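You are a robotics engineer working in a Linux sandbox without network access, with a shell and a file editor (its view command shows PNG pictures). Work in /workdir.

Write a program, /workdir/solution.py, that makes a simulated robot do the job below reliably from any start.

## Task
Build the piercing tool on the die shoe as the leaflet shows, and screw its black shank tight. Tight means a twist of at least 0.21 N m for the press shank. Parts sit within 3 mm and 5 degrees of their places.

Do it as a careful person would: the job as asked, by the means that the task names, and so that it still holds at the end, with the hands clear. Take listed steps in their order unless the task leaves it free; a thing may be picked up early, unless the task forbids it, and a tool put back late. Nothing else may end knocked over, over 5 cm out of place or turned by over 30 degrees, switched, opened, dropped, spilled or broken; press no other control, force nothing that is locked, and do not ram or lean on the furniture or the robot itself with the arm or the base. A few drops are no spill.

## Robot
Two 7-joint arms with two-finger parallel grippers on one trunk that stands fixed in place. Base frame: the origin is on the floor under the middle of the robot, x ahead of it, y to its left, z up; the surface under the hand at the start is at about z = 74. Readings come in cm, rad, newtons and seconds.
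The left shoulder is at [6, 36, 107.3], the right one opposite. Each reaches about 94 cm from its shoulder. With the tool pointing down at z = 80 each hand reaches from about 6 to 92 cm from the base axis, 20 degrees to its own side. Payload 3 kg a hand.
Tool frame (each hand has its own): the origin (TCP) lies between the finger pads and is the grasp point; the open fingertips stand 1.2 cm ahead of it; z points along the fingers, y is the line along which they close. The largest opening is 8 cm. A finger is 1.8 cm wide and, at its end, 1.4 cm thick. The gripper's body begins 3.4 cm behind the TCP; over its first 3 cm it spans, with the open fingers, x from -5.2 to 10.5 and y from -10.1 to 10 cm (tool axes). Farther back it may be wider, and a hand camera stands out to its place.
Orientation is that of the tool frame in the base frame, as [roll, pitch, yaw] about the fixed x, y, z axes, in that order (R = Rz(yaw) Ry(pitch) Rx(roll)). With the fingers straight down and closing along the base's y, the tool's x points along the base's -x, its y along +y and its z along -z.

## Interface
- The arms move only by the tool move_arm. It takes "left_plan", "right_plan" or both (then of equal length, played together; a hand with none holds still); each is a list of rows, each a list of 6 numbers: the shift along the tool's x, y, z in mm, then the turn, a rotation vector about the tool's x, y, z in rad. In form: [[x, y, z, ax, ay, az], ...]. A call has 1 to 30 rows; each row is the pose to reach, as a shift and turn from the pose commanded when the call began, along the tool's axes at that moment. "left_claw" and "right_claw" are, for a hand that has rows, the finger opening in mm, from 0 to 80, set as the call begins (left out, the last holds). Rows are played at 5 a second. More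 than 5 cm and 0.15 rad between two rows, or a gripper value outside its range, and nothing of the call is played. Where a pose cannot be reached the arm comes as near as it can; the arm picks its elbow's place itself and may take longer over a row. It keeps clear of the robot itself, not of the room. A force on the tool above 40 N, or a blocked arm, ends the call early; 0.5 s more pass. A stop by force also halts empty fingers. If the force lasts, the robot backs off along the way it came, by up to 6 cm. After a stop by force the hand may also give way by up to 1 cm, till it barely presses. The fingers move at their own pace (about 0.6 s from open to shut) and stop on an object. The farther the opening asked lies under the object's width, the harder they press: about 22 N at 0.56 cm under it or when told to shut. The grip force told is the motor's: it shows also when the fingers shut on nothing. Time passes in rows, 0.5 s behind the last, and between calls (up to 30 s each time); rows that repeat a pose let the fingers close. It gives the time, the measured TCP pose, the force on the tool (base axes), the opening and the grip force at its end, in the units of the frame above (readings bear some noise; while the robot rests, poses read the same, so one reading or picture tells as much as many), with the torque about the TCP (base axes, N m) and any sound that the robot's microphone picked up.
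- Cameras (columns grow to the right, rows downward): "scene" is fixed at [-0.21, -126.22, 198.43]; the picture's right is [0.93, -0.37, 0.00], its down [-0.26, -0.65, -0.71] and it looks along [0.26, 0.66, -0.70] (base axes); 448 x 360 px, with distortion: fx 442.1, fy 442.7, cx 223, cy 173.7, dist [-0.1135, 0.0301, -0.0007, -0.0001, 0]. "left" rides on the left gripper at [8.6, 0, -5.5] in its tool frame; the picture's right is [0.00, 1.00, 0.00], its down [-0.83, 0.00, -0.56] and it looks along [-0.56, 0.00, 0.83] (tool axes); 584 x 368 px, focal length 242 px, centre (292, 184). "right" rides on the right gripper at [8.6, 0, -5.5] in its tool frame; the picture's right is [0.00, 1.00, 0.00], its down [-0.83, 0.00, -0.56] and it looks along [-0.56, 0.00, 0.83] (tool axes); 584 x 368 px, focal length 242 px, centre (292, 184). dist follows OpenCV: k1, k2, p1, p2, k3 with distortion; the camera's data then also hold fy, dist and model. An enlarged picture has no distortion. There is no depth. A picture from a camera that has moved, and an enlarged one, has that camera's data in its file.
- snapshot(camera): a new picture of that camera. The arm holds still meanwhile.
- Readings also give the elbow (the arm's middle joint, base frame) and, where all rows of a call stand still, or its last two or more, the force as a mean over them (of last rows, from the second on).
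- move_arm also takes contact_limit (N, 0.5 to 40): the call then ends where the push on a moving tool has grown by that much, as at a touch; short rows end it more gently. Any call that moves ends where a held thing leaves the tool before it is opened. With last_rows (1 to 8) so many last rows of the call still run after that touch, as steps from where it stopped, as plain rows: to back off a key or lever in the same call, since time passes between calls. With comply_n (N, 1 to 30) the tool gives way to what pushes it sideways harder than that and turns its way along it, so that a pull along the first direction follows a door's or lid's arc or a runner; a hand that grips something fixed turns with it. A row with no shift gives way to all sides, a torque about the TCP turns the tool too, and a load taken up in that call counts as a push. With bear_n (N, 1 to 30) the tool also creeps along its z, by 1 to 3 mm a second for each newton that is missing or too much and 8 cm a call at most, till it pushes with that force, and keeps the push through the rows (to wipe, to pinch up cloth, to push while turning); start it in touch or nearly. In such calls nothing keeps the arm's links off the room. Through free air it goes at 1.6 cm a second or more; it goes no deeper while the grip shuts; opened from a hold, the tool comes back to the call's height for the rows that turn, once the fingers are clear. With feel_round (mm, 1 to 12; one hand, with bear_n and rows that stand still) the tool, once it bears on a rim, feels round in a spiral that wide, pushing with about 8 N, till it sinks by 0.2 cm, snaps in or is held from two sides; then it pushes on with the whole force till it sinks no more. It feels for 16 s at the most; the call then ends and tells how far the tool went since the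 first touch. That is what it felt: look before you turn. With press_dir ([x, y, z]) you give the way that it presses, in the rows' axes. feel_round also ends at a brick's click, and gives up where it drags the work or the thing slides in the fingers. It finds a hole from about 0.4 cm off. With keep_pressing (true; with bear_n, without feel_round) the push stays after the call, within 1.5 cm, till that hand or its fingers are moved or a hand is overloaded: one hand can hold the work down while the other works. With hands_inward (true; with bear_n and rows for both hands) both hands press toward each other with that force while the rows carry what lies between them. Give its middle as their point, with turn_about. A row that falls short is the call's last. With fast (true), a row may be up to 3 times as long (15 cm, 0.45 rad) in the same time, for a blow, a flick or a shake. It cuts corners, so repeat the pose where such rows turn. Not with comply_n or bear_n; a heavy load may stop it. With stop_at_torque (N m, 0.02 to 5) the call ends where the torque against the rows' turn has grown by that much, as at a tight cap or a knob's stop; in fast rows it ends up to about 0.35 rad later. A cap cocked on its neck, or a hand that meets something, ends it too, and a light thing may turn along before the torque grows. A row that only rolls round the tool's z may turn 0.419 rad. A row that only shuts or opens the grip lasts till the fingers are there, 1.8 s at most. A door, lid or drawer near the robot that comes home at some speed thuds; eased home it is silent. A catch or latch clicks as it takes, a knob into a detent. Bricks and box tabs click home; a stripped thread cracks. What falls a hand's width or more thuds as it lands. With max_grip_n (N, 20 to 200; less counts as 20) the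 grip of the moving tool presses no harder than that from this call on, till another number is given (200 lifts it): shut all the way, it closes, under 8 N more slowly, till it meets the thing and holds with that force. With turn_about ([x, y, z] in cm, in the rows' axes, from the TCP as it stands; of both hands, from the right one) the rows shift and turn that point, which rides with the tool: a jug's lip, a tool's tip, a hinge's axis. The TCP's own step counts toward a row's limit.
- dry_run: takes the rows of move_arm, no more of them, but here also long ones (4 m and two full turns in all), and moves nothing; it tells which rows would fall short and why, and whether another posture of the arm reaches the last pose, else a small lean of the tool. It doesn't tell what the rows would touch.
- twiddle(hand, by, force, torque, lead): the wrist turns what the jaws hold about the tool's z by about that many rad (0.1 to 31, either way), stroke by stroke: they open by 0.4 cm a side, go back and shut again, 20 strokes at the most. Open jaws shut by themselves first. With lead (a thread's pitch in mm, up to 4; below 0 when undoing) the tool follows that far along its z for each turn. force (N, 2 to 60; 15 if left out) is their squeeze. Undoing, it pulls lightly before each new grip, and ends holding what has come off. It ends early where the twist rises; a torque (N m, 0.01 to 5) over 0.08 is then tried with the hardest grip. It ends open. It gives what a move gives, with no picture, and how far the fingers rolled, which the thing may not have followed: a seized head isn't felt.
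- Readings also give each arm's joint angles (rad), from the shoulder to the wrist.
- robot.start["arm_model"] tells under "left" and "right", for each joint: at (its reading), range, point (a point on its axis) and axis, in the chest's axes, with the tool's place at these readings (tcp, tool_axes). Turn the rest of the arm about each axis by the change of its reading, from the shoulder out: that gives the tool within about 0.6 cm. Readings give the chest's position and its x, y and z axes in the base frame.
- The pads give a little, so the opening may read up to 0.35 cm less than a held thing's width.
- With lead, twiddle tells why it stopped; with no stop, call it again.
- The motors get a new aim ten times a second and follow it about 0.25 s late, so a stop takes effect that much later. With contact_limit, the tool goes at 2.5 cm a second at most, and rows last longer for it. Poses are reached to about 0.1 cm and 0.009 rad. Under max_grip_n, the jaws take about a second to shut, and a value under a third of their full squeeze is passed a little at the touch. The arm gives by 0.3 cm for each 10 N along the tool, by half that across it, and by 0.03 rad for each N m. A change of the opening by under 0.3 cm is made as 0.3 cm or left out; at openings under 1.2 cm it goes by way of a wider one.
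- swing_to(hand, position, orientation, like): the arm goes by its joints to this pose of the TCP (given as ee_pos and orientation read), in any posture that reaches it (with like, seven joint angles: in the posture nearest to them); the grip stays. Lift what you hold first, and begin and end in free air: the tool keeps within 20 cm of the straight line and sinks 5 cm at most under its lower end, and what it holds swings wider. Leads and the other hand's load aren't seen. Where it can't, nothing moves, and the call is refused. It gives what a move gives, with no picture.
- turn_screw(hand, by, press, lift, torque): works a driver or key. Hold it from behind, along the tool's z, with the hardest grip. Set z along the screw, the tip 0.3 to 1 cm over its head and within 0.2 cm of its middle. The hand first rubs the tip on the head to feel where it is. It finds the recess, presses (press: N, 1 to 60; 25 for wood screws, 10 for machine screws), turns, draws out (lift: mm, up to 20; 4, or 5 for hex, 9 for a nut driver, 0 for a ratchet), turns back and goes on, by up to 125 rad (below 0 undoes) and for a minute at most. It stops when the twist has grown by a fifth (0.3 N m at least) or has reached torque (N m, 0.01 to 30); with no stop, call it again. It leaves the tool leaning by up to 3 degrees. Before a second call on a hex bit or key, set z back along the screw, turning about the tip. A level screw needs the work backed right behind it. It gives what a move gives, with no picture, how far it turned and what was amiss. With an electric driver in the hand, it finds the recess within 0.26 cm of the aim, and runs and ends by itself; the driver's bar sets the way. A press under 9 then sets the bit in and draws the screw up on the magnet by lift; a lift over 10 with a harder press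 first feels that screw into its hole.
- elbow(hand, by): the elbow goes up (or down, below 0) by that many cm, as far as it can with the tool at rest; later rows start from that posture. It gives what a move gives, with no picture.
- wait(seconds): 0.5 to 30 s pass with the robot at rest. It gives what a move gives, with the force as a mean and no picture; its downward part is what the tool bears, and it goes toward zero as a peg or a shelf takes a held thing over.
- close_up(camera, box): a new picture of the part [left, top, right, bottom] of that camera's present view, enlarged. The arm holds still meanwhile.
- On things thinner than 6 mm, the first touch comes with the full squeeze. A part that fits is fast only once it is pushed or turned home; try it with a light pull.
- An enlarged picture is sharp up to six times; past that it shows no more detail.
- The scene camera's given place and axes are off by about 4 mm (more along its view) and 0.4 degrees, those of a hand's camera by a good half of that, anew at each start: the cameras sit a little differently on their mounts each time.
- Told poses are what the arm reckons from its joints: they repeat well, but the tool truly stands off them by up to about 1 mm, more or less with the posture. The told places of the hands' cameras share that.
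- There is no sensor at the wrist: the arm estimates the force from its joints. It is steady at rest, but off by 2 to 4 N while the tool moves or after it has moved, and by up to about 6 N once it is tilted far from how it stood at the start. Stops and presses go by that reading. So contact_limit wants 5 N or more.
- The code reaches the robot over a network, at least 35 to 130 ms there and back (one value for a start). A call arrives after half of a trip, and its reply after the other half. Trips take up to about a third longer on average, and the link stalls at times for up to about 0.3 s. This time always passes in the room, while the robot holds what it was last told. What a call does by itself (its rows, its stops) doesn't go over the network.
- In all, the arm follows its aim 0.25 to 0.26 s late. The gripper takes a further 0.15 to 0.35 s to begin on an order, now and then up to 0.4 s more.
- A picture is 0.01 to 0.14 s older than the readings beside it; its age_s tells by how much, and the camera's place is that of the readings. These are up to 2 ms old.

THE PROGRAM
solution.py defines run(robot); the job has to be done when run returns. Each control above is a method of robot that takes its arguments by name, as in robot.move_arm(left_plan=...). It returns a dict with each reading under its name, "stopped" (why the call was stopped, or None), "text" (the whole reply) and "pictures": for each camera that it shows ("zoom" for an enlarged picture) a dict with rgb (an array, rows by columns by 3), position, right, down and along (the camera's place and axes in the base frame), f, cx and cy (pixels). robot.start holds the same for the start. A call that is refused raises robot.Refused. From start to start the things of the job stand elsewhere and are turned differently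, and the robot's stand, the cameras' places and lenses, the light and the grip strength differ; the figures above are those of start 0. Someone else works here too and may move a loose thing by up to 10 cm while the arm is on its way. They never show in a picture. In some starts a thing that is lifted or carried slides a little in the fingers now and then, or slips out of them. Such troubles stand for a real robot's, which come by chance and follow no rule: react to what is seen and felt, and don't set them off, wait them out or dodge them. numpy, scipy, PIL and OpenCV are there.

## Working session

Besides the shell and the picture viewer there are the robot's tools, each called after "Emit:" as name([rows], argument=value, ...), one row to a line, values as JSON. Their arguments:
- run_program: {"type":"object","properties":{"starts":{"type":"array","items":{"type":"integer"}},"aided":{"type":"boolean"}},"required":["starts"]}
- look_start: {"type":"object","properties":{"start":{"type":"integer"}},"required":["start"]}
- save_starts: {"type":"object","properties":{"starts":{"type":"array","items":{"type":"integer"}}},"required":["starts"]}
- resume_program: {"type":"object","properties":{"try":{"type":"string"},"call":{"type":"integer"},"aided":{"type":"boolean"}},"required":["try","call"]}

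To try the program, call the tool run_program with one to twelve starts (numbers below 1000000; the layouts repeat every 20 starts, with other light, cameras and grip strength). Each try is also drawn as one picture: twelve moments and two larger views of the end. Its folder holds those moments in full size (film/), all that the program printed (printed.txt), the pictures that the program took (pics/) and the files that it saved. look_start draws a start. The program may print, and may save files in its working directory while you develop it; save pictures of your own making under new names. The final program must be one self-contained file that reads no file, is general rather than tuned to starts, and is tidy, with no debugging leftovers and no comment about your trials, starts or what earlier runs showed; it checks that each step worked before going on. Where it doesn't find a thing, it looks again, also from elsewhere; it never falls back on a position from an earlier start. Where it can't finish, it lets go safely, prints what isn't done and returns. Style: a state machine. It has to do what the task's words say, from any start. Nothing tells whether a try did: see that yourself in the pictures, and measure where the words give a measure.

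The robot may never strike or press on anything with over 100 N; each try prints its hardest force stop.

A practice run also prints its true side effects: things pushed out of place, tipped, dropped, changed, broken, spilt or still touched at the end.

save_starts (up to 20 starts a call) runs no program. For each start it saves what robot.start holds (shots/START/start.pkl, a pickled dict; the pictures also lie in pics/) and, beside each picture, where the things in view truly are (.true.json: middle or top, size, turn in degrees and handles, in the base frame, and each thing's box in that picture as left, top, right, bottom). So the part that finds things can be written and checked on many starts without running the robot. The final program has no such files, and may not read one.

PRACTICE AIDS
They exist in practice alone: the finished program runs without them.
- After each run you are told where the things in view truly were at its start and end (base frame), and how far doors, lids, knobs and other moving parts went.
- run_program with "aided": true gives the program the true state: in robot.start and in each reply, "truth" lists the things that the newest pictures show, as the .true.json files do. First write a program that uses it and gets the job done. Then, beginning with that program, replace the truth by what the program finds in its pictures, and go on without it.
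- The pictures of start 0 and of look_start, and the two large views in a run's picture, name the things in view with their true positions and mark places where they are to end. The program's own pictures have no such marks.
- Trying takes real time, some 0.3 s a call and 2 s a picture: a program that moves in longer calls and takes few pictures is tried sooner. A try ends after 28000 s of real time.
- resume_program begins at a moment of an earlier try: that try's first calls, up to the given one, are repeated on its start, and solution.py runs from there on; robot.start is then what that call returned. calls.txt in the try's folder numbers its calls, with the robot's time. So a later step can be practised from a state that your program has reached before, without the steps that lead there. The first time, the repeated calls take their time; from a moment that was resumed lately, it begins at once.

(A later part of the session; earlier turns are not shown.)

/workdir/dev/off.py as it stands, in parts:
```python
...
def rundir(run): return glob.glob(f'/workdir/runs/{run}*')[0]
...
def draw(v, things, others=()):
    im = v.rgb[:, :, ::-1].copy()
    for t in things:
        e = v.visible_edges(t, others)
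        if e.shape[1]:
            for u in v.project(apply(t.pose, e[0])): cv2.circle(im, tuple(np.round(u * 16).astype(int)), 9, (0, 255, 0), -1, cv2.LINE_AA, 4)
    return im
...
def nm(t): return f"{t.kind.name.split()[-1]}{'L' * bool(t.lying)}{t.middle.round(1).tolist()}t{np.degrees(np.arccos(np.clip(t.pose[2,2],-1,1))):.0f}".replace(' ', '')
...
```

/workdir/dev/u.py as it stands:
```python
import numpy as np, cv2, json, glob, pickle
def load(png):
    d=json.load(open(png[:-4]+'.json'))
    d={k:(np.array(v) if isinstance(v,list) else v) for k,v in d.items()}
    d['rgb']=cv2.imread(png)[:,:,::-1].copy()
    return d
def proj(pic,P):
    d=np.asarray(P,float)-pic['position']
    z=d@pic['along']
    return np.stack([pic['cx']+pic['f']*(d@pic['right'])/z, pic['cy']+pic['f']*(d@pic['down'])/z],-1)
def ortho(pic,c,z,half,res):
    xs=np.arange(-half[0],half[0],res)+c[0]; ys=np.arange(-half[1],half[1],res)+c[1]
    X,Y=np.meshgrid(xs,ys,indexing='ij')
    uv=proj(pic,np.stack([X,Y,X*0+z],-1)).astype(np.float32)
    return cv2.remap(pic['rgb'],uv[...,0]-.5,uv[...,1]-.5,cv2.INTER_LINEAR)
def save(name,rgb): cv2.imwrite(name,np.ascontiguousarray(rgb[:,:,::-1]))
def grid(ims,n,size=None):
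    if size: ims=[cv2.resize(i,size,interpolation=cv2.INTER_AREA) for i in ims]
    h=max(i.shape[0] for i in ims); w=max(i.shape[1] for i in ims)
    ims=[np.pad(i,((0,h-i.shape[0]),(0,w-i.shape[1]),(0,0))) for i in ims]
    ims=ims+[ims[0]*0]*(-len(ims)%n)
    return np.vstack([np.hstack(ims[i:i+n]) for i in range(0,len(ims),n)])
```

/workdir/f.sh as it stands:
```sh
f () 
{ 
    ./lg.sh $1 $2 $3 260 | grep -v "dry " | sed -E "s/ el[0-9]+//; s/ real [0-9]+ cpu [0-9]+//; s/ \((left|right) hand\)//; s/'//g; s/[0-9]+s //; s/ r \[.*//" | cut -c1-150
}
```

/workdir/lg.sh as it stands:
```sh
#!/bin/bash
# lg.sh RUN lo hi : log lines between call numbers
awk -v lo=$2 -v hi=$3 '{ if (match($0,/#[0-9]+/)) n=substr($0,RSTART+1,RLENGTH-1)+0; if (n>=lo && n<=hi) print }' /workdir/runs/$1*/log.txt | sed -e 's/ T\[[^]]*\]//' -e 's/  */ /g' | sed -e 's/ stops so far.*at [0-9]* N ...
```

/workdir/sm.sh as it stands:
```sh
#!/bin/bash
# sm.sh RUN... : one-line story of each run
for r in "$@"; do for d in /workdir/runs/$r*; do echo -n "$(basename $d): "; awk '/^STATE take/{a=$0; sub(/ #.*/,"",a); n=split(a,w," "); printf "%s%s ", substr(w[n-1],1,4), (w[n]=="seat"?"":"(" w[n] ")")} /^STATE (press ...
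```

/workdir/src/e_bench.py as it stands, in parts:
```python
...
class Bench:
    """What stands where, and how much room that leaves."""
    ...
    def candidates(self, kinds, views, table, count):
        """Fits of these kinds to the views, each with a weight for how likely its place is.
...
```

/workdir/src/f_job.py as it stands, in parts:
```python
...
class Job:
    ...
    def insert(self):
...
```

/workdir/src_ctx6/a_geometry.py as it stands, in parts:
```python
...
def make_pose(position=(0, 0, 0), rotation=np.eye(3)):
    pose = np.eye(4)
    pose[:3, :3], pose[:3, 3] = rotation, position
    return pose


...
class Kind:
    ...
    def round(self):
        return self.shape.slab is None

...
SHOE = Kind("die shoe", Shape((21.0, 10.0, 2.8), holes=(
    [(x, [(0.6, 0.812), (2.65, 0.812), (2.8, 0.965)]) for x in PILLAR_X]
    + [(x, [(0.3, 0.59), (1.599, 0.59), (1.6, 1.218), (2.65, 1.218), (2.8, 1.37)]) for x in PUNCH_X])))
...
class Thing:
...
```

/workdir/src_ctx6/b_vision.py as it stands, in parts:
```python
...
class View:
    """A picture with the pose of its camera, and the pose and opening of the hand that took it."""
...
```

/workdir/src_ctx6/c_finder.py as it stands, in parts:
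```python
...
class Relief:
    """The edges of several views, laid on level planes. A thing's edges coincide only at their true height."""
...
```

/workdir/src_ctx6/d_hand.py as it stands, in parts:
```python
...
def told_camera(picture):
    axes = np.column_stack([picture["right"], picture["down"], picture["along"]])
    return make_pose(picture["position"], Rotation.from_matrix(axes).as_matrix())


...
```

Emit:
run_program(starts=[44,46,47,48])

```text
start 44: the program ran to its end; ended at 1107 s after 731 calls; force stops 0; side effects: die shank is still touched; die stripper was dropped, not set down; die holder was dropped, not set down; die shank was dropped, not set down; picture: runs/036_start44/film.png
truly, at the start (base frame, cm): guide pillar middle [50.0, 23.7, 80.8], turned -113.0 degrees; die button middle [60.3, 0.7, 75.2], turned -113.0 degrees; bronze pillar collar middle [52.9, 32.9, 74.8], turned 11.0 degrees; red rubber spring middle [26.9, 9.8, 75.5], turned -114.0 degrees; piercing punch middle [28.2, 22.6, 77.1], turned -156.0 degrees; guide pillar middle [48.1, 19.3, 80.8], turned -113.0 degrees; die button middle [58.2, 33.7, 75.2], turned -119.0 degrees; bronze pillar collar middle [58.6, 7.3, 74.8], turned 36.0 degrees; red rubber spring middle [34.9, 33.2, 75.5], turned 21.0 degrees; piercing punch middle [43.9, 30.8, 77.1], turned -19.0 degrees; yellow stripper plate middle [43.0, -29.2, 74.5], turned -82.0 degrees; punch plate middle [54.9, -18.5, 76.6], turned -106.0 degrees; blue top plate middle [60.4, -33.7, 74.6], turned 180.0 degrees; press shank middle [26.5, -5.5, 75.4], turned -27.0 degrees; leaflet middle [75.1, 0.2, 87.3], turned -92.0 degrees; pillar block middle [47.1, 17.1, 75.7], turned -113.0 degrees
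truly, at the end (base frame, cm): guide pillar middle [42.0, -12.0, 80.8], turned -45.0 degrees; die button middle [42.1, -7.8, 76.8], turned 179.0 degrees; bronze pillar collar middle [42.0, -12.0, 77.6], turned 127.0 degrees; red rubber spring middle [42.0, 2.1, 80.9], turned 139.0 degrees; guide pillar middle [42.0, 2.0, 80.8], turned 149.0 degrees; die button middle [42.0, -2.2, 76.8], turned -104.0 degrees; bronze pillar collar middle [42.0, 2.0, 77.6], turned 66.0 degrees; red rubber spring middle [42.0, -12.0, 80.9], turned -103.0 degrees; piercing punch middle [41.9, -7.8, 81.8], turned -67.0 degrees; yellow stripper plate middle [42.0, -5.0, 78.9], turned -90.0 degrees; punch plate middle [41.9, -5.0, 85.0], turned -90.0 degrees; blue top plate middle [41.9, -5.0, 85.5], turned -90.0 degrees; press shank middle [41.9, -5.0, 88.7], turned -21.0 degrees; die shoe middle [42.0, -5.0, 75.4], turned -90.0 degrees; pillar block middle [47.1, 17.1, 75.7], turned -113.0 degrees; leaflet middle [75.1, 0.2, 87.3], turned -92.0 degrees
setback 114 the die button was dropped
setback 134 the die button is not where it was
setback 170 the die button is not where it was
setback 292 the bronze collar was dropped
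setback 365 the bronze collar was dropped
setback 410 the yellow stripper plate was dropped
setback 502 the punch plate was dropped
setback 575 the piercing punch was dropped
setback 669 the press shank was dropped

start 46: the program ran to its end; ended at 1216 s after 806 calls; force stops 0; side effects: die shank is still touched; picture: runs/036_start46/film.png
truly, at the start (base frame, cm): guide pillar middle [60.7, 31.0, 80.8], turned -78.0 degrees; die button middle [64.4, 8.4, 75.2], turned -51.0 degrees; bronze pillar collar middle [68.4, -13.5, 74.8], turned -115.0 degrees; red rubber spring middle [48.0, 28.0, 75.5], turned -19.0 degrees; piercing punch middle [71.1, 15.1, 77.1], turned 55.0 degrees; guide pillar middle [61.7, 26.3, 80.8], turned -78.0 degrees; die button middle [38.8, 14.3, 75.2], turned 150.0 degrees; bronze pillar collar middle [38.3, 29.1, 74.8], turned 81.0 degrees; red rubber spring middle [46.3, 33.9, 75.5], turned 37.0 degrees; piercing punch middle [42.8, 28.5, 77.1], turned -138.0 degrees; yellow stripper plate middle [37.5, -31.8, 74.5], turned -98.0 degrees; punch plate middle [45.0, -32.3, 76.6], turned -92.0 degrees; blue top plate middle [58.8, -38.4, 74.6], turned -170.0 degrees; press shank middle [69.2, 8.5, 75.4], turned -85.0 degrees; die shoe middle [52.0, -5.0, 75.4], turned -90.0 degrees; pillar block middle [62.2, 23.9, 75.7], turned -78.0 degrees
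truly, at the end (base frame, cm): guide pillar middle [52.0, -12.0, 80.8], turned -81.0 degrees; die button middle [52.0, -7.8, 76.8], turned -70.0 degrees; bronze pillar collar middle [52.0, 2.0, 77.6], turned -129.0 degrees; red rubber spring middle [52.0, -12.0, 80.9], turned 45.0 degrees; piercing punch middle [51.9, -7.8, 81.7], turned 42.0 degrees; guide pillar middle [52.0, 2.0, 80.8], turned -22.0 degrees; die button middle [52.0, -2.2, 76.8], turned 13.0 degrees; bronze pillar collar middle [52.0, -12.0, 77.6], turned -84.0 degrees; red rubber spring middle [52.0, 1.9, 80.9], turned 9.0 degrees; piercing punch middle [51.9, -2.2, 81.7], turned -153.0 degrees; yellow stripper plate middle [52.0, -5.0, 78.9], turned -90.0 degrees; punch plate middle [51.9, -5.0, 85.0], turned -90.0 degrees; blue top plate middle [51.9, -5.0, 85.5], turned -90.0 degrees; press shank middle [51.9, -5.0, 88.7], turned -45.0 degrees; die shoe middle [52.0, -5.0, 75.4], turned -90.0 degrees; leaflet middle [83.7, -10.0, 87.3], turned -91.0 degrees
setback 167 the die button was dropped
setback 222 the die button was dropped
setback 270 the guide pillar was dropped
setback 412 the yellow stripper plate was dropped
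setback 458 the red spring was dropped
setback 537 the red spring was dropped
setback 580 the punch plate was dropped
setback 726 the press shank was dropped

start 47: the program ran to its end; ended at 936 s after 610 calls; force stops 0; side effects: die top is still touched; picture: runs/036_start47/film.png
truly, at the start (base frame, cm): guide pillar middle [58.5, 39.4, 80.8], turned -89.0 degrees; die button middle [48.1, 34.8, 75.2], turned -95.0 degrees; bronze pillar collar middle [40.0, 19.4, 74.8], turned 174.0 degrees; red rubber spring middle [32.8, 28.6, 75.5], turned -130.0 degrees; piercing punch middle [52.1, 19.7, 77.1], turned 81.0 degrees; guide pillar middle [58.6, 34.7, 80.8], turned -89.0 degrees; die button middle [57.4, 50.2, 75.2], turned -2.0 degrees; bronze pillar collar middle [31.7, 15.0, 74.8], turned 75.0 degrees; red rubber spring middle [60.1, 13.8, 75.5], turned 114.0 degrees; piercing punch middle [34.9, 36.9, 77.1], turned -74.0 degrees; yellow stripper plate middle [34.0, 0.4, 74.5], turned -92.0 degrees; punch plate middle [57.6, -20.1, 76.6], turned 89.0 degrees; blue top plate middle [39.2, -28.0, 74.6], turned 130.0 degrees; press shank middle [40.1, -13.6, 75.4], turned 90.0 degrees; leaflet middle [76.3, 14.5, 87.3], turned -84.0 degrees; die shoe middle [47.0, 5.0, 75.4], turned -90.0 degrees
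truly, at the end (base frame, cm): guide pillar middle [47.0, 12.0, 80.8], turned 27.0 degrees; die button middle [47.0, 2.2, 76.8], turned -115.0 degrees; bronze pillar collar middle [47.0, 12.0, 77.6], turned -97.0 degrees; red rubber spring middle [47.0, -2.0, 80.9], turned 156.0 degrees; piercing punch middle [47.1, 2.2, 81.8], turned 176.0 degrees; guide pillar middle [47.1, -2.0, 80.8], turned -143.0 degrees; die button middle [47.0, 7.7, 76.8], turned 30.0 degrees; bronze pillar collar middle [47.0, -2.0, 77.6], turned -153.0 degrees; red rubber spring middle [47.0, 12.0, 80.9], turned 144.0 degrees; piercing punch middle [47.0, 7.8, 81.7], turned -104.0 degrees; punch plate middle [47.1, 5.0, 85.0], turned 90.0 degrees; blue top plate middle [42.5, -11.0, 78.1], turned 127.0 degrees; press shank middle [38.6, -13.5, 75.4], turned 175.0 degrees; die shoe middle [47.0, 5.0, 75.4], turned -90.0 degrees; leaflet middle [76.3, 14.5, 87.3], turned -84.0 degrees
setback 149 the guide pillar was dropped
setback 193 the guide pillar slipped out
setback 276 the bronze collar was dropped
setback 317 the bronze collar was dropped
setback 466 the punch plate was dropped
setback 581 the blue top plate was dropped
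FAILED TypeError('The numpy boolean negative, the `-` operator, is not supported, use the `~` operator or the logical_not function instead.')

start 48: the program ran to its end; ended at 2061 s after 1214 calls; force stops 0; side effects: die punch1 on the floor; die holder was dropped, not set down; die pillar0 was dropped, not set down; picture: runs/036_start48/film.png
truly, at the start (base frame, cm): guide pillar middle [68.5, 23.1, 80.8], turned -87.0 degrees; die button middle [44.0, -19.4, 75.2], turned -24.0 degrees; bronze pillar collar middle [72.0, -7.4, 74.8], turned -91.0 degrees; red rubber spring middle [68.9, 32.7, 75.5], turned -3.0 degrees; piercing punch middle [58.9, 12.2, 77.1], turned 39.0 degrees; guide pillar middle [68.8, 18.3, 80.8], turned -87.0 degrees; die button middle [49.6, 24.8, 75.2], turned -11.0 degrees; bronze pillar collar middle [43.8, -9.6, 74.8], turned -26.0 degrees; red rubber spring middle [69.7, 2.5, 75.5], turned -128.0 degrees; piercing punch middle [40.9, 6.7, 77.1], turned 176.0 degrees; yellow stripper plate middle [44.9, -35.4, 74.5], turned 90.0 degrees; punch plate middle [52.0, -39.5, 76.6], turned -98.0 degrees; blue top plate middle [63.5, -36.0, 74.6], turned -99.0 degrees; press shank middle [73.0, -27.9, 75.4], turned 132.0 degrees; die shoe middle [57.0, -10.0, 75.4], turned -90.0 degrees; pillar block middle [68.9, 15.9, 75.7], turned -87.0 degrees
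truly, at the end (base frame, cm): guide pillar middle [57.0, -17.0, 80.8], turned -62.0 degrees; bronze pillar collar middle [57.0, -17.0, 77.6], turned 69.0 degrees; red rubber spring middle [57.0, -3.0, 80.9], turned -45.0 degrees; piercing punch middle [58.9, 12.2, 77.1], turned 39.0 degrees; guide pillar middle [57.0, -3.0, 80.8], turned -30.0 degrees; die button middle [57.0, -12.8, 76.8], turned 0.0 degrees; red rubber spring middle [57.0, -17.0, 80.9], turned 105.0 degrees; yellow stripper plate middle [57.0, -10.0, 78.9], turned 90.0 degrees; punch plate middle [57.0, -10.0, 85.0], turned -90.0 degrees; blue top plate middle [63.5, -36.0, 74.6], turned -99.0 degrees; press shank middle [73.0, -27.9, 75.4], turned 132.0 degrees; pillar block middle [68.9, 15.9, 75.7], turned -87.0 degrees; die shoe middle [57.0, -10.0, 75.4], turned -90.0 degrees
setback 29 the die shoe was not found
setback 198 the guide pillar was dropped
setback 277 the guide pillar was dropped
setback 303 the guide pillar slipped out
setback 331 the guide pillar slipped out
setback 398 the bronze collar was dropped
setback 439 the bronze collar was dropped
setback 465 the bronze collar slipped out
setback 516 the yellow stripper plate was dropped
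setback 561 the red spring was dropped
setback 610 the red spring was dropped
setback 641 the red spring is not where it was
setback 738 the punch plate was dropped
setback 782 the piercing punch was dropped
```

```bash
cd /workdir && ./sm.sh 036 && grep -A12 Traceback runs/036_start47/log.txt | tail -8; grep -E "STOCK|IDENT|DROP|SETBACK" runs/036_start48/log.txt | cut -c1-220
```

```text
036_start44: i i butt <press> butt [die button was dropped #114] i i [die button is not where it was #133] i i i <drag> [die button is not where it was #169] i i i i <resume> butt <press> pill pill coll [bronze collar was dropped #292] i i i i i i i <resume> coll [bronze collar was dropped #365] i coll plat [yellow stripper plate was dropped #410] i i plat spri spri plat [punch plate was dropped #502] i <drag> plat punc punc [piercing punch was dropped #575] i punc plat shan(move) shan(stand) shan [press shank was dropped #669] i i shan(move) shan(stand) shan 
036_start46: i i i i i i i s i i butt [die button was dropped #167] i butt <press> butt [die button was dropped #222] i butt <press> pill [guide pillar was dropped #270] i i pill <press> pill(stand) pill coll coll plat [yellow stripper plate was dropped #412] i plat spri [red spring was dropped #458] i spri <back_off> spri(move) spri(stand) spri [red spring was dropped #537] i spri plat [punch plate was dropped #580] i plat punc punc plat shan(move) shan(stand) shan [press shank was dropped #726] i i shan(move) shan(move) shan(stand) shan 
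036_start47: i i i butt <press> butt <press> pill [guide pillar was dropped #149] i i i pill [guide pillar slipped out #193] i i pill pill(stand) pill coll [bronze collar was dropped #276] i coll coll [bronze collar was dropped #317] i i coll(move) coll(stand) coll plat spri spri plat [punch plate was dropped #466] i plat punc punc(move) punc(stand) punc plat [blue top plate was dropped #581] i i plat(move) CRASH 
036_start48: [die shoe was not found #28] i i i butt <press> butt <press> pill [guide pillar was dropped #198] i i pill pill(move) pill(stand) pill [guide pillar was dropped #277] i i pill(move) [guide pillar slipped out #303] i i pill(move) [guide pillar slipped out #331] i i pill(stand) pill coll [bronze collar was dropped #398] i coll coll [bronze collar was dropped #439] i i coll [bronze collar slipped out #465] i i coll plat [yellow stripper plate was dropped #516] i plat spri [red spring was dropped #561] i spri <back_off> spri [red spring was dropped #610] i i <drag> [red spring is not where it was #640] i i <drag> spri(move) spri(stand) spri plat [punch plate was dropped #738] i plat punc [piercing punch was dropped #782] i i i i i s i i i i i i i i s i i i i i s i i i i i i i i i s i i i s i i i i i i i s 
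    return state()
  File "solution.py", line 1515, in put_down
    for cost, pose in bench.spots(part, lying):
                      ~~~~~~~~~~~^^^^^^^^^^^^^
  File "solution.py", line 1138, in spots
    pose = part.kind.resting((0, 0, 0), yaw, part.kind.postures[-lying])
                                                                ^^^^^^
TypeError: The numpy boolean negative, the `-` operator, is not supported, use the `~` operator or the logical_not function instead.
SETBACK the die shoe was not found
  IDENT [58.9 12.2 77.1] piercing punch [58.9 12.1 77.1] axis [0. 0. 1.]
  IDENT [ 73.  -27.9  75.4] press shank [ 73.  -28.   75.5] axis [-0.65  0.74 -0.17]
  DROP guide pillar [62.79 10.02 94.57]
SETBACK the guide pillar was dropped
  STOCK gone new doubts pillarL[55.9,6.8,74.7] pillarL[57.1,7.4,74.7] pillarL[64.5,6.9,74.7] pillarL[56.4,6.0,74.7]
  IDENT [55.9  6.8 74.7] guide pillar [55.9  6.8 74.7] axis [ 0.77  0.64 -0.  ]
  DROP guide pillar [56.14 -8.37 99.37]
SETBACK the guide pillar was dropped
  STOCK gone collar[43.8,-9.7,74.7] new collar[40.0,-9.6,74.7] doubts pillarL[42.4,-8.4,74.7] pillarL[57.1,11.1,74.7] pillarL[43.3,-6.6,74.7] pillarL[50.4,4.1,74.7]
  IDENT [42.4 -8.4 74.7] guide pillar [42.3 -8.3 74.7] axis [-0.02 -1.    0.  ]
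SETBACK the guide pillar slipped out
  STOCK gone new doubts pillarL[43.3,-8.2,74.7] pillarL[51.2,23.2,74.7] pillarL[43.7,-6.9,74.7] pillarL[50.6,-26.8,74.7]
  IDENT [43.3 -8.2 74.7] guide pillar [43.3 -8.2 74.7] axis [ 0.03  1.   -0.  ]
SETBACK the guide pillar slipped out
  STOCK gone new doubts pillarL[44.2,-2.4,74.7] pillarL[44.2,-6.6,74.7] pillarL[44.2,3.2,74.7] pillarL[43.9,-4.5,74.7]
  IDENT [44.2 -2.4 74.7] guide pillar [44.2 -2.4 74.8] axis [ 0.03  1.   -0.01]
  DROP bronze collar [43.91 -7.96 77.87]
SETBACK the bronze collar was dropped
  STOCK gone new collar[42.7,-8.7,74.8] doubts
  DROP bronze collar [ 59.12 -15.61  90.74]
SETBACK the bronze collar was dropped
  STOCK gone new doubts collar[61.7,-14.2,77.6] collarL[58.3,-40.0,75.3] collar[68.9,-2.6,74.8] collarL[69.3,-2.0,75.3]
  IDENT [ 61.7 -14.2  77.6] bronze collar [ 61.8 -14.2  77.6] axis [-0.02 -0.02  1.  ]
SETBACK the bronze collar slipped out
  STOCK gone new doubts collar[61.7,-14.3,77.6] collarL[61.6,-14.4,78.1] collar[69.0,-2.5,74.8] collar[67.2,4.9,74.8]
  IDENT [ 61.7 -14.3  77.6] bronze collar [ 61.8 -14.4  77.6] axis [0.   0.04 1.  ]
  DROP yellow stripper plate [ 50.99 -23.37  87.36]
SETBACK the yellow stripper plate was dropped
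  STOCK gone new plate[49.2,-25.5,74.5] doubts
  DROP red spring [63.41 16.26 84.26]
SETBACK the red spring was dropped
  STOCK gone new spring[59.7,20.5,75.4] doubts
  DROP red spring [63.96 -6.41 84.99]
SETBACK the red spring was dropped
  STOCK gone new doubts springL[65.8,-6.2,75.6] spring[65.8,-6.3,75.5] spring[67.2,21.0,78.9] spring[67.4,16.7,78.9]
  IDENT [65.8 -6.2 75.6] red spring [65.9 -6.2 75.6] axis [ 0.72 -0.69  0.01]
SETBACK the red spring is not where it was
  STOCK gone new doubts springL[66.0,-6.2,75.6] spring[66.0,-6.3,75.5] spring[67.8,16.7,78.9] springL[75.0,20.9,75.6]
  IDENT [66.  -6.2 75.6] red spring [66.1 -6.2 75.6] axis [ 0.72 -0.69  0.01]
  DROP punch plate [ 55.03 -21.78  91.25]
SETBACK the punch plate was dropped
  STOCK gone new plate[40.8,-18.2,76.6] doubts
  DROP piercing punch [50.9  -2.06 91.2 ]
SETBACK the piercing punch was dropped
  STOCK gone new doubts punchL[57.8,9.0,74.7] punch[47.1,-2.4,77.1] punch[40.4,-22.6,77.1]
  IDENT [57.8  9.  74.7]
  IDENT [50.9 -2.  78.1]
  IDENT [47.1 -2.4 77.1]
  IDENT [ 40.4 -22.6  77.1]
  STOCK gone new doubts punch[65.9,16.1,80.5] punch[65.7,20.1,80.5] punchL[74.0,22.5,74.7] punchL[84.5,-35.0,74.7]
  IDENT [65.9 16.1 80.5]
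  IDENT [50.9 -2.  78.1]
  IDENT [65.7 20.1 80.5]
  IDENT [74.  22.5 74.7]
  IDENT [ 84.5 -35.   74.7]
  IDENT [ 54.6 -49.   77.1]
  IDENT [72.  24.2 78.1]
  STOCK gone new doubts punchL[53.9,32.8,74.7] punch[54.5,-47.7,77.1] punchL[58.6,-42.4,74.7] punchL[59.5,-43.4,74.7]
  IDENT [53.9 32.8 74.7]
  IDENT [50.9 -2.  78.1]
  IDENT [ 54.5 -47.7  77.1]
  IDENT [ 58.6 -42.4  74.7]
  STOCK gone new doubts punchL[57.3,-40.8,74.7] punchL[58.8,-42.1,74.7] punch[65.9,18.2,80.5] punch[66.0,22.4,80.5]
  IDENT [ 57.3 -40.8  74.7]
  IDENT [50.9 -2.  78.1]
  IDENT [65.9 18.2 80.5]
  IDENT [66.  22.4 80.5]
  IDENT [ 56.6 -45.6  74.7]
  IDENT [76.2 49.8 74.7]
  IDENT [ 59.6 -43.2  74.7]
  IDENT [66.1 14.1 80.5]
  STOCK gone new doubts punchL[84.4,-35.0,74.7]
  IDENT [ 84.4 -35.   74.7]
  IDENT [50.9 -2.  78.1]
  STOCK gone new doubts punch[65.8,21.2,80.5] punch[66.0,17.2,80.5] punchL[54.1,32.9,74.7] punch[65.9,25.3,80.5]
  IDENT [65.8 21.2 80.5]
  IDENT [50.9 -2.  78.1]
  IDENT [66.  17.2 80.5]
  IDENT [54.1 32.9 74.7]
  IDENT [65.9 25.3 80.5]
  IDENT [ 59.5 -43.4  74.7]
```

```bash
cd /workdir && . ./f.sh; f 036_start48 0 30 | grep -v "^ *#" ; f 036_start48 295 303; f 036_start48 322 331;  f 036_start48 458 465; echo; grep -E "STOCK|IDENT|DROP|SETBACK" runs/036_start46/log.txt | head -14| cut -c1-220
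```

```text
STATE survey #0
SETBACK the die shoe was not found
STATE recover #29
STATE survey #29
 #295 l {left_claw: 28.0} p[ 40.99 0.56 100.21] a[ 0.01 30. -0.06] F[ 3.8 -1.7 -0.3] o2.8 g0.1
 #296 l p[42.38 -6.52 88.93] a[-1.59 0.1 -0.16] F[ 0.8 0.6 -0.7] o2.8 g0.0
 SEE measure guide pillar sc 0.70 n [187] at [42.49 -2.05 74.73] d [0.05 0.04 0. ]
STATE take guide pillar move #297
 #298 l p[42.39 -6.46 79.8 ] a[-1.59 0.3 -0.16] F[ 1.4 -0.3 0.1] o2.8 g0.0
 SEE measure guide pillar sc 0.58 n [183] at [42.48 -2.06 74.73] d [-0.01 -0.01 0.01]
 #300 l p[42.41 -6.54 78.41] a[-1.59 0.1 -0.16] F[-0.4 -2.6 -1.8] o2.8 g0.0
 #301 l {contact_limit: 12} p[42.39 -6.46 75.37] a[-1.59 0.1 -0.16] F[ 2.2 -1.3 -0.7] o2.8 g0.0
 #302 l {left_claw: 0.0, max_grip_n: 200} p[42.38 -6.48 75.38] a[-1.6 0.2 -0.16] F[-0.5 0.9 2.1] o1.5 g44.3
 #303 l p[42.33 -6.41 78.88] a[-1.6 0.2 0.04] F[ 1.6 -2.3 -1.5] o0.0 g34.0 stopped in row 5: the held thing left the tool; the commanded pose is now t
SETBACK the guide pillar slipped out
STATE recover guide pillar move #303
 #322 l p[43.43 -6.35 88.91] a[-1.6 0.2 -0.36] F[-0.5 -1.5 -0.2] o2.83 g0.0
 SEE measure guide pillar sc 0.67 n [187] at [ 43.11 -14.28 74.75] d [ 0.03 0.1 -0.02]
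STATE take guide pillar move #323
 #324 l p[43.36 -6.23 79.99] a[-1.6 0.2 -0.36] F[ 0.9 -2.1 -1.3] o2.83 g0.0
 SEE measure guide pillar sc 0.53 n [183] at [ 43.12 -14.32 74.74] d [ 0. -0.04 -0.01]
 #326 l p[43.43 -6.32 78.41] a[-1.6 0.2 -0.16] F[ 0.5 -1. -1.8] o2.83 g0.0
 #327 l {contact_limit: 12} p[43.43 -6.29 75.41] a[-1.6 0.2 -0.16] F[ 1.3 -2.3 -0.7] o2.83 g0.0
 #328 l {left_claw: 0.0, max_grip_n: 200} p[43.41 -6.28 75.4 ] a[-1.6 0. 0.66] F[ 2.2 -3.1 0.6] o1.54 g43.8
 #329 l p[43.46 -6.3 78.92] a[-1.6 0.2 0.66] F[ 1.7 -1.9 -1.5] o1.54 g44.0
STATE put_down guide pillar move #329
 #331 l p[44.85 4.69 82.59] a[-1.6 -0.7 0.36] F[-0.8 -1.1 0.8] o0.0 g31.7 stopped in row 6: the held thing left the tool; the commanded pose is now th
SETBACK the guide pillar slipped out
STATE recover guide pillar move #331
 #458 r p[ 61.7 -14.17 88.97] a[-0. 0.5 0.06] F[ 0.2 -1.9 1.3] o3.74 g0.0
 SEE measure bronze collar sc 0.87 n [234] at [ 61.8 -14.13 76.8 ] d [ 0.03 0.03 -0. ]
STATE take bronze collar seat #459
 #460 r p[ 61.72 -14.15 82.72] a[-0. -0.2 -0.16] F[ 1.6 -1. 1.7] o3.74 g0.1
 SEE measure bronze collar sc 0.84 n [232] at [ 61.79 -14.1 76.79] d [-0.01 0.02 -0.01]
 #462 r p[ 61.79 -14.1 81.25] a[-0. -0.2 -0.16] F[0.2 0.1 1.2] o3.74 g0.0
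 #463 r {contact_limit: 12} p[ 61.75 -14.16 78.26] a[-0. 0. -0.16] F[-0.4 -2.4 1.1] o3.74 g0.1
 #464 r {right_claw: 0.0, max_grip_n: 200} p[ 61.76 -14.17 78.24] a[-0. -0.2 -0.16] F[-0.5 -2.6 1.2] o2.52 g43.9
 #465 r p[ 61.8 -14.18 81.78] a[-0. -0.2 -0.16] F[-1.6 -3. -2.6] o0.0 g34.4 stopped in row 5: the held thing left the tool; the commanded pose is now 
SETBACK the bronze collar slipped out
STATE recover bronze collar seat #465

  IDENT [ 68.3 -13.6  74.8] bronze collar [ 68.4 -13.5  74.8] axis [-0.02  0.01  1.  ]
  IDENT [69.2  8.4 75.4] piercing punch [71.1 15.1 77.1] axis [0. 0. 1.]
  IDENT [24.5  5.8 76. ]
  IDENT [ 54.1 -43.1  76. ]
  IDENT [30.8  3.7 76. ]
  IDENT [28.4 24.9 76. ]
  STOCK gone new doubts shankL[69.1,8.4,75.4] shankL[30.6,43.7,75.4] shankL[23.9,26.1,75.4] shank[53.9,-42.9,76.0]
  IDENT [69.1  8.4 75.4] press shank [69.2  8.5 75.4] axis [ 0.1  -0.99 -0.07]
  DROP die button [47.13  3.77 81.83]
SETBACK the die button was dropped
  STOCK gone new button[42.7,4.2,75.2] doubts
  DROP die button [51.97 -7.85 81.81]
SETBACK the die button was dropped
  STOCK gone new button[54.0,-5.1,78.0] doubts
```

```bash
cd /workdir && . ./f.sh; grep -E "STOCK|IDENT|DROP|SETBACK|STATE (drag|resume)" runs/036_start44/log.txt | head -34| cut -c1-200; cat dev/off.py; cat t3.py
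```

```text
  IDENT [26.5 -5.6 75.4] press shank [26.4 -5.5 75.4] axis [ 0.89 -0.45 -0.09]
  DROP die button [41.95 -7.77 81.36]
SETBACK the die button was dropped
  STOCK gone new doubts button[42.2,-7.5,78.0] buttonL[51.5,16.2,75.2] button[42.0,-7.8,77.9] buttonL[42.4,-7.5,78.0]
  IDENT [42.2 -7.5 78. ] die button [42.6 -7.4 77.6] axis [-0.44 -0.11  0.89]
SETBACK the die button is not where it was
  STOCK gone new doubts button[29.1,9.2,75.2] button[42.3,-7.4,78.0] button[42.0,-7.8,77.7]
  IDENT [29.1  9.2 75.2]
  IDENT [42.6 -7.4 77.6] die button [42.6 -7.5 77.5] axis [ 0.37  0.07 -0.93]
STATE drag die button drag #162 real 294 cpu 64
SETBACK the die button is not where it was
  STOCK gone new doubts button[29.5,9.0,75.2] buttonL[29.1,9.2,75.2] button[42.0,-7.8,77.5] button[42.2,-7.9,78.0]
  IDENT [29.5  9.  75.2]
  IDENT [ 47.1 -15.7  77.5]
  IDENT [42.  -7.8 77.5] die button [42.1 -8.  77.2] axis [0.05 0.13 0.99]
STATE resume die button seat #202 real 366 cpu 90
  DROP bronze collar [41.99  1.98 90.76]
SETBACK the bronze collar was dropped
  STOCK gone new doubts collarL[53.9,3.3,75.3] collarL[49.7,23.5,78.7] collar[31.0,23.3,74.8] collarL[29.0,24.1,75.3]
  IDENT [53.9  3.3 75.3]
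  IDENT [49.7 23.5 78.7]
  IDENT [31.  23.3 74.8]
  IDENT [ 25.  -18.9  74.8]
  IDENT [47.3 18.7 78.2]
  IDENT [42.8  3.  78.1] bronze collar [41.9  2.  77.6] axis [-0.01  0.    1.  ]
STATE resume bronze collar seat #348 real 624 cpu 141
  DROP bronze collar [48.37 14.4  82.07]
SETBACK the bronze collar was dropped
  STOCK gone new collar[49.2,17.8,78.2] doubts
  DROP yellow stripper plate [ 42.81 -24.39  90.77]
SETBACK the yellow stripper plate was dropped
  STOCK gone new doubts plate[42.9,-24.0,74.5] plate[42.3,-10.3,77.3] plate[50.3,-30.1,74.5] plate[45.9,-24.4,74.5]
  IDENT [ 42.9 -24.   74.5] yellow stripper plate [ 42.6 -24.   76. ] axis [ 0.   -0.16  0.99]
  DROP punch plate [ 47.48 -10.69  90.97]
"""offline helper: exec the current sources, load state snapshots"""
import glob, os, pickle, zlib, io, sys, numpy as np
os.makedirs('/tmp/off', exist_ok=True); os.chdir('/tmp/off')
sys.path.insert(0, '/workdir/dev')
import types
M = types.ModuleType('solution'); sys.modules['solution'] = M
_src = ''.join(open(f).read() for f in sorted(glob.glob('/workdir/src/[a-z]_*.py'))) + open('/workdir/dev/hooks.py').read()
open('/tmp/off/src.py', 'w').write(_src)
exec(compile(_src, '/tmp/off/src.py', 'exec'), M.__dict__)
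globals().update({k: v for k, v in M.__dict__.items() if not k.startswith('__')})
def rundir(run): return glob.glob(f'/workdir/runs/{run}*')[0]
def snapshot(run, call):
    s = pickle.load(open(rundir(run) + '/snaps.pkl', 'rb'))
    u = M._U(io.BytesIO(zlib.decompress(s[call]))); u.robot = types.SimpleNamespace(n=0)
    job, name = u.load(); M.JOB = job
    return job
import cv2
def views_of(run):
    d = rundir(run); out = {}
    for n, side, camera, tool, opening, focal, centre in pickle.load(open(d + '/views.pkl', 'rb')):
        out[n] = (side, camera, tool, opening, focal, centre)
    return out
def view(run, n, vs=None):
    side, camera, tool, opening, focal, centre = (vs or views_of(run))[n]
    f = zoom_files(run)[n]
    return View({'rgb': cv2.imread(f)[:, :, ::-1].copy(), 'f': focal, 'cx': centre[0] + .5, 'cy': centre[1] + .5}, camera, tool, opening)

def zoom_files(run):
    d = rundir(run)
    calls = [int(l.split()[0]) for l in open(d + '/calls.txt') if 'close_up' in l]
    files = sorted(glob.glob(d + '/pics/*_zoom.png'), key=lambda f: int(os.path.basename(f).split('_')[0]))
    return dict(zip(calls[::-1], files[::-1]))
def survey(run, calibrated=True):
    """the survey views of a run and the true things"""
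    d = rundir(run); sv = pickle.load(open(d + '/survey.pkl', 'rb')); vs = {}
    for n, *rest in pickle.load(open(d + '/views.pkl', 'rb')):
        if calibrated or n not in vs: vs[n] = rest
    truth = {}
    for _, n, tr in sv:
        for t in tr or []: truth[t['name'], round(t['centre'][0]), round(t['centre'][1])] = t
    return [view(run, n, vs) for _, n, _ in sv], [true_thing(t) for t in truth.values() if t['name'] in NAMES], list(truth.values())
def draw(v, things, others=()):
    im = v.rgb[:, :, ::-1].copy()
    for t in things:
        e = v.visible_edges(t, others)
        if e.shape[1]:
            for u in v.project(apply(t.pose, e[0])): cv2.circle(im, tuple(np.round(u * 16).astype(int)), 9, (0, 255, 0), -1, cv2.LINE_AA, 4)
    return im
from u import grid
def sweep_views(run, lo=0, hi=29):
    vs = views_of(run)
    return [view(run, n, vs) for n in sorted(vs) if lo <= n <= hi]
Sighting.refine = M._refine
def stock_case(run, call, hi):
    """the bench of the state at this call, and the views taken up to hi"""
    job = snapshot(run, call); b = job.bench
    if job.part is not None and not job.part.built_in: b.things = [t for t in b.things if t is not job.part]
    return b, sweep_views(run, call + 1, hi)
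def nm(t): return f"{t.kind.name.split()[-1]}{'L' * bool(t.lying)}{t.middle.round(1).tolist()}t{np.degrees(np.arccos(np.clip(t.pose[2,2],-1,1))):.0f}".replace(' ', '')
Bench.take_stock = M._ts
import sys,re,time,json,resource; sys.path.insert(0,'/workdir/dev')
from off import *
d=rundir(sys.argv[1])
def told_views():
    out=[]
    for f in sorted(glob.glob(d+'/pics/*_zoom.png'))[:12]:
        j=json.load(open(f[:-3]+'json')); j['rgb']=cv2.imread(f)[:,:,::-1].copy()
        cam=told_camera(j); out.append(View(j,cam,cam@make_pose((0,0,-50)),8.0))
    return out
vs=told_views(); t0=time.time()
b=Bench(); b.top=74.05; b.take_stock(vs,[SHOE]); print(time.time()-t0, resource.getrusage(0).ru_maxrss/1e3)
vs=told_views(); b.take_stock(vs); print(time.time()-t0, resource.getrusage(0).ru_maxrss/1e3)
print([k.name for k in b.lacking()],*[f"{t.kind.name.split()[-1][:4]}{t.middle[:2].round().astype(int).tolist()}" for t in b.things])
```

```bash
cd /workdir && sed -i 's/part.kind.postures\[-lying\]/part.kind.postures[-1 if lying else 0]/' src/e_bench.py && cat > t8.py <<'EOF'
import sys,re,time,json,resource; sys.path.insert(0,'/workdir/dev')
from off import *
d=rundir(sys.argv[1]); o=int(sys.argv[2])
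def told_views():
    out=[]
    for f in sorted(glob.glob(d+'/pics/*_zoom.png'))[o:o+12]:
        j=json.load(open(f[:-3]+'json')); j['rgb']=cv2.imread(f)[:,:,::-1].copy()
        cam=told_camera(j); out.append(View(j,cam,cam@make_pose((0,0,-50)),8.0))
    return out
vs=told_views()
b=Bench(); table=Relief(vs,b.top)
for prior,s in b.candidates([SHOE],vs,table,10): print(nm(Thing(SHOE,s.pose)), round(s.belief,2), len(s.shown))
best=max((s for _,s in b.candidates([SHOE],vs,table,4)),key=lambda s:s.belief)
cv2.imwrite('/workdir/pics/m.png',grid([cv2.resize(draw(v,[Thing(SHOE,best.pose)]),None,fx=.7,fy=.7) for v in vs],4))
EOF
python3 t8.py 036_start48 0; cat dev/u.py | head -30
```

```text
shoe[57.1,-10.1,75.4]t0 0.39 6
shoe[69.9,30.3,75.4]t0 0.14 5
shoe[52.0,-39.3,75.4]t0 0.11 6
shoe[44.9,-35.2,75.4]t0 0.12 4
shoe[44.1,-22.1,75.4]t0 0.1 6
shoe[69.8,35.8,75.4]t0 0.09 4
shoe[41.4,-18.1,75.4]t0 0.06 8
shoe[41.4,-19.8,75.4]t0 0.06 8
shoe[57.0,-14.1,75.4]t0 0.06 6
shoe[42.6,-40.6,75.4]t0 0.02 5
import numpy as np, cv2, json, glob, pickle
def load(png):
    d=json.load(open(png[:-4]+'.json'))
    d={k:(np.array(v) if isinstance(v,list) else v) for k,v in d.items()}
    d['rgb']=cv2.imread(png)[:,:,::-1].copy()
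    return d
def proj(pic,P):
    d=np.asarray(P,float)-pic['position']
    z=d@pic['along']
    return np.stack([pic['cx']+pic['f']*(d@pic['right'])/z, pic['cy']+pic['f']*(d@pic['down'])/z],-1)
def ortho(pic,c,z,half,res):
    xs=np.arange(-half[0],half[0],res)+c[0]; ys=np.arange(-half[1],half[1],res)+c[1]
    X,Y=np.meshgrid(xs,ys,indexing='ij')
    uv=proj(pic,np.stack([X,Y,X*0+z],-1)).astype(np.float32)
    return cv2.remap(pic['rgb'],uv[...,0]-.5,uv[...,1]-.5,cv2.INTER_LINEAR)
def save(name,rgb): cv2.imwrite(name,np.ascontiguousarray(rgb[:,:,::-1]))
def grid(ims,n,size=None):
    if size: ims=[cv2.resize(i,size,interpolation=cv2.INTER_AREA) for i in ims]
    h=max(i.shape[0] for i in ims); w=max(i.shape[1] for i in ims)
    ims=[np.pad(i,((0,h-i.shape[0]),(0,w-i.shape[1]),(0,0))) for i in ims]
    ims=ims+[ims[0]*0]*(-len(ims)%n)
    return np.vstack([np.hstack(ims[i:i+n]) for i in range(0,len(ims),n)])
```

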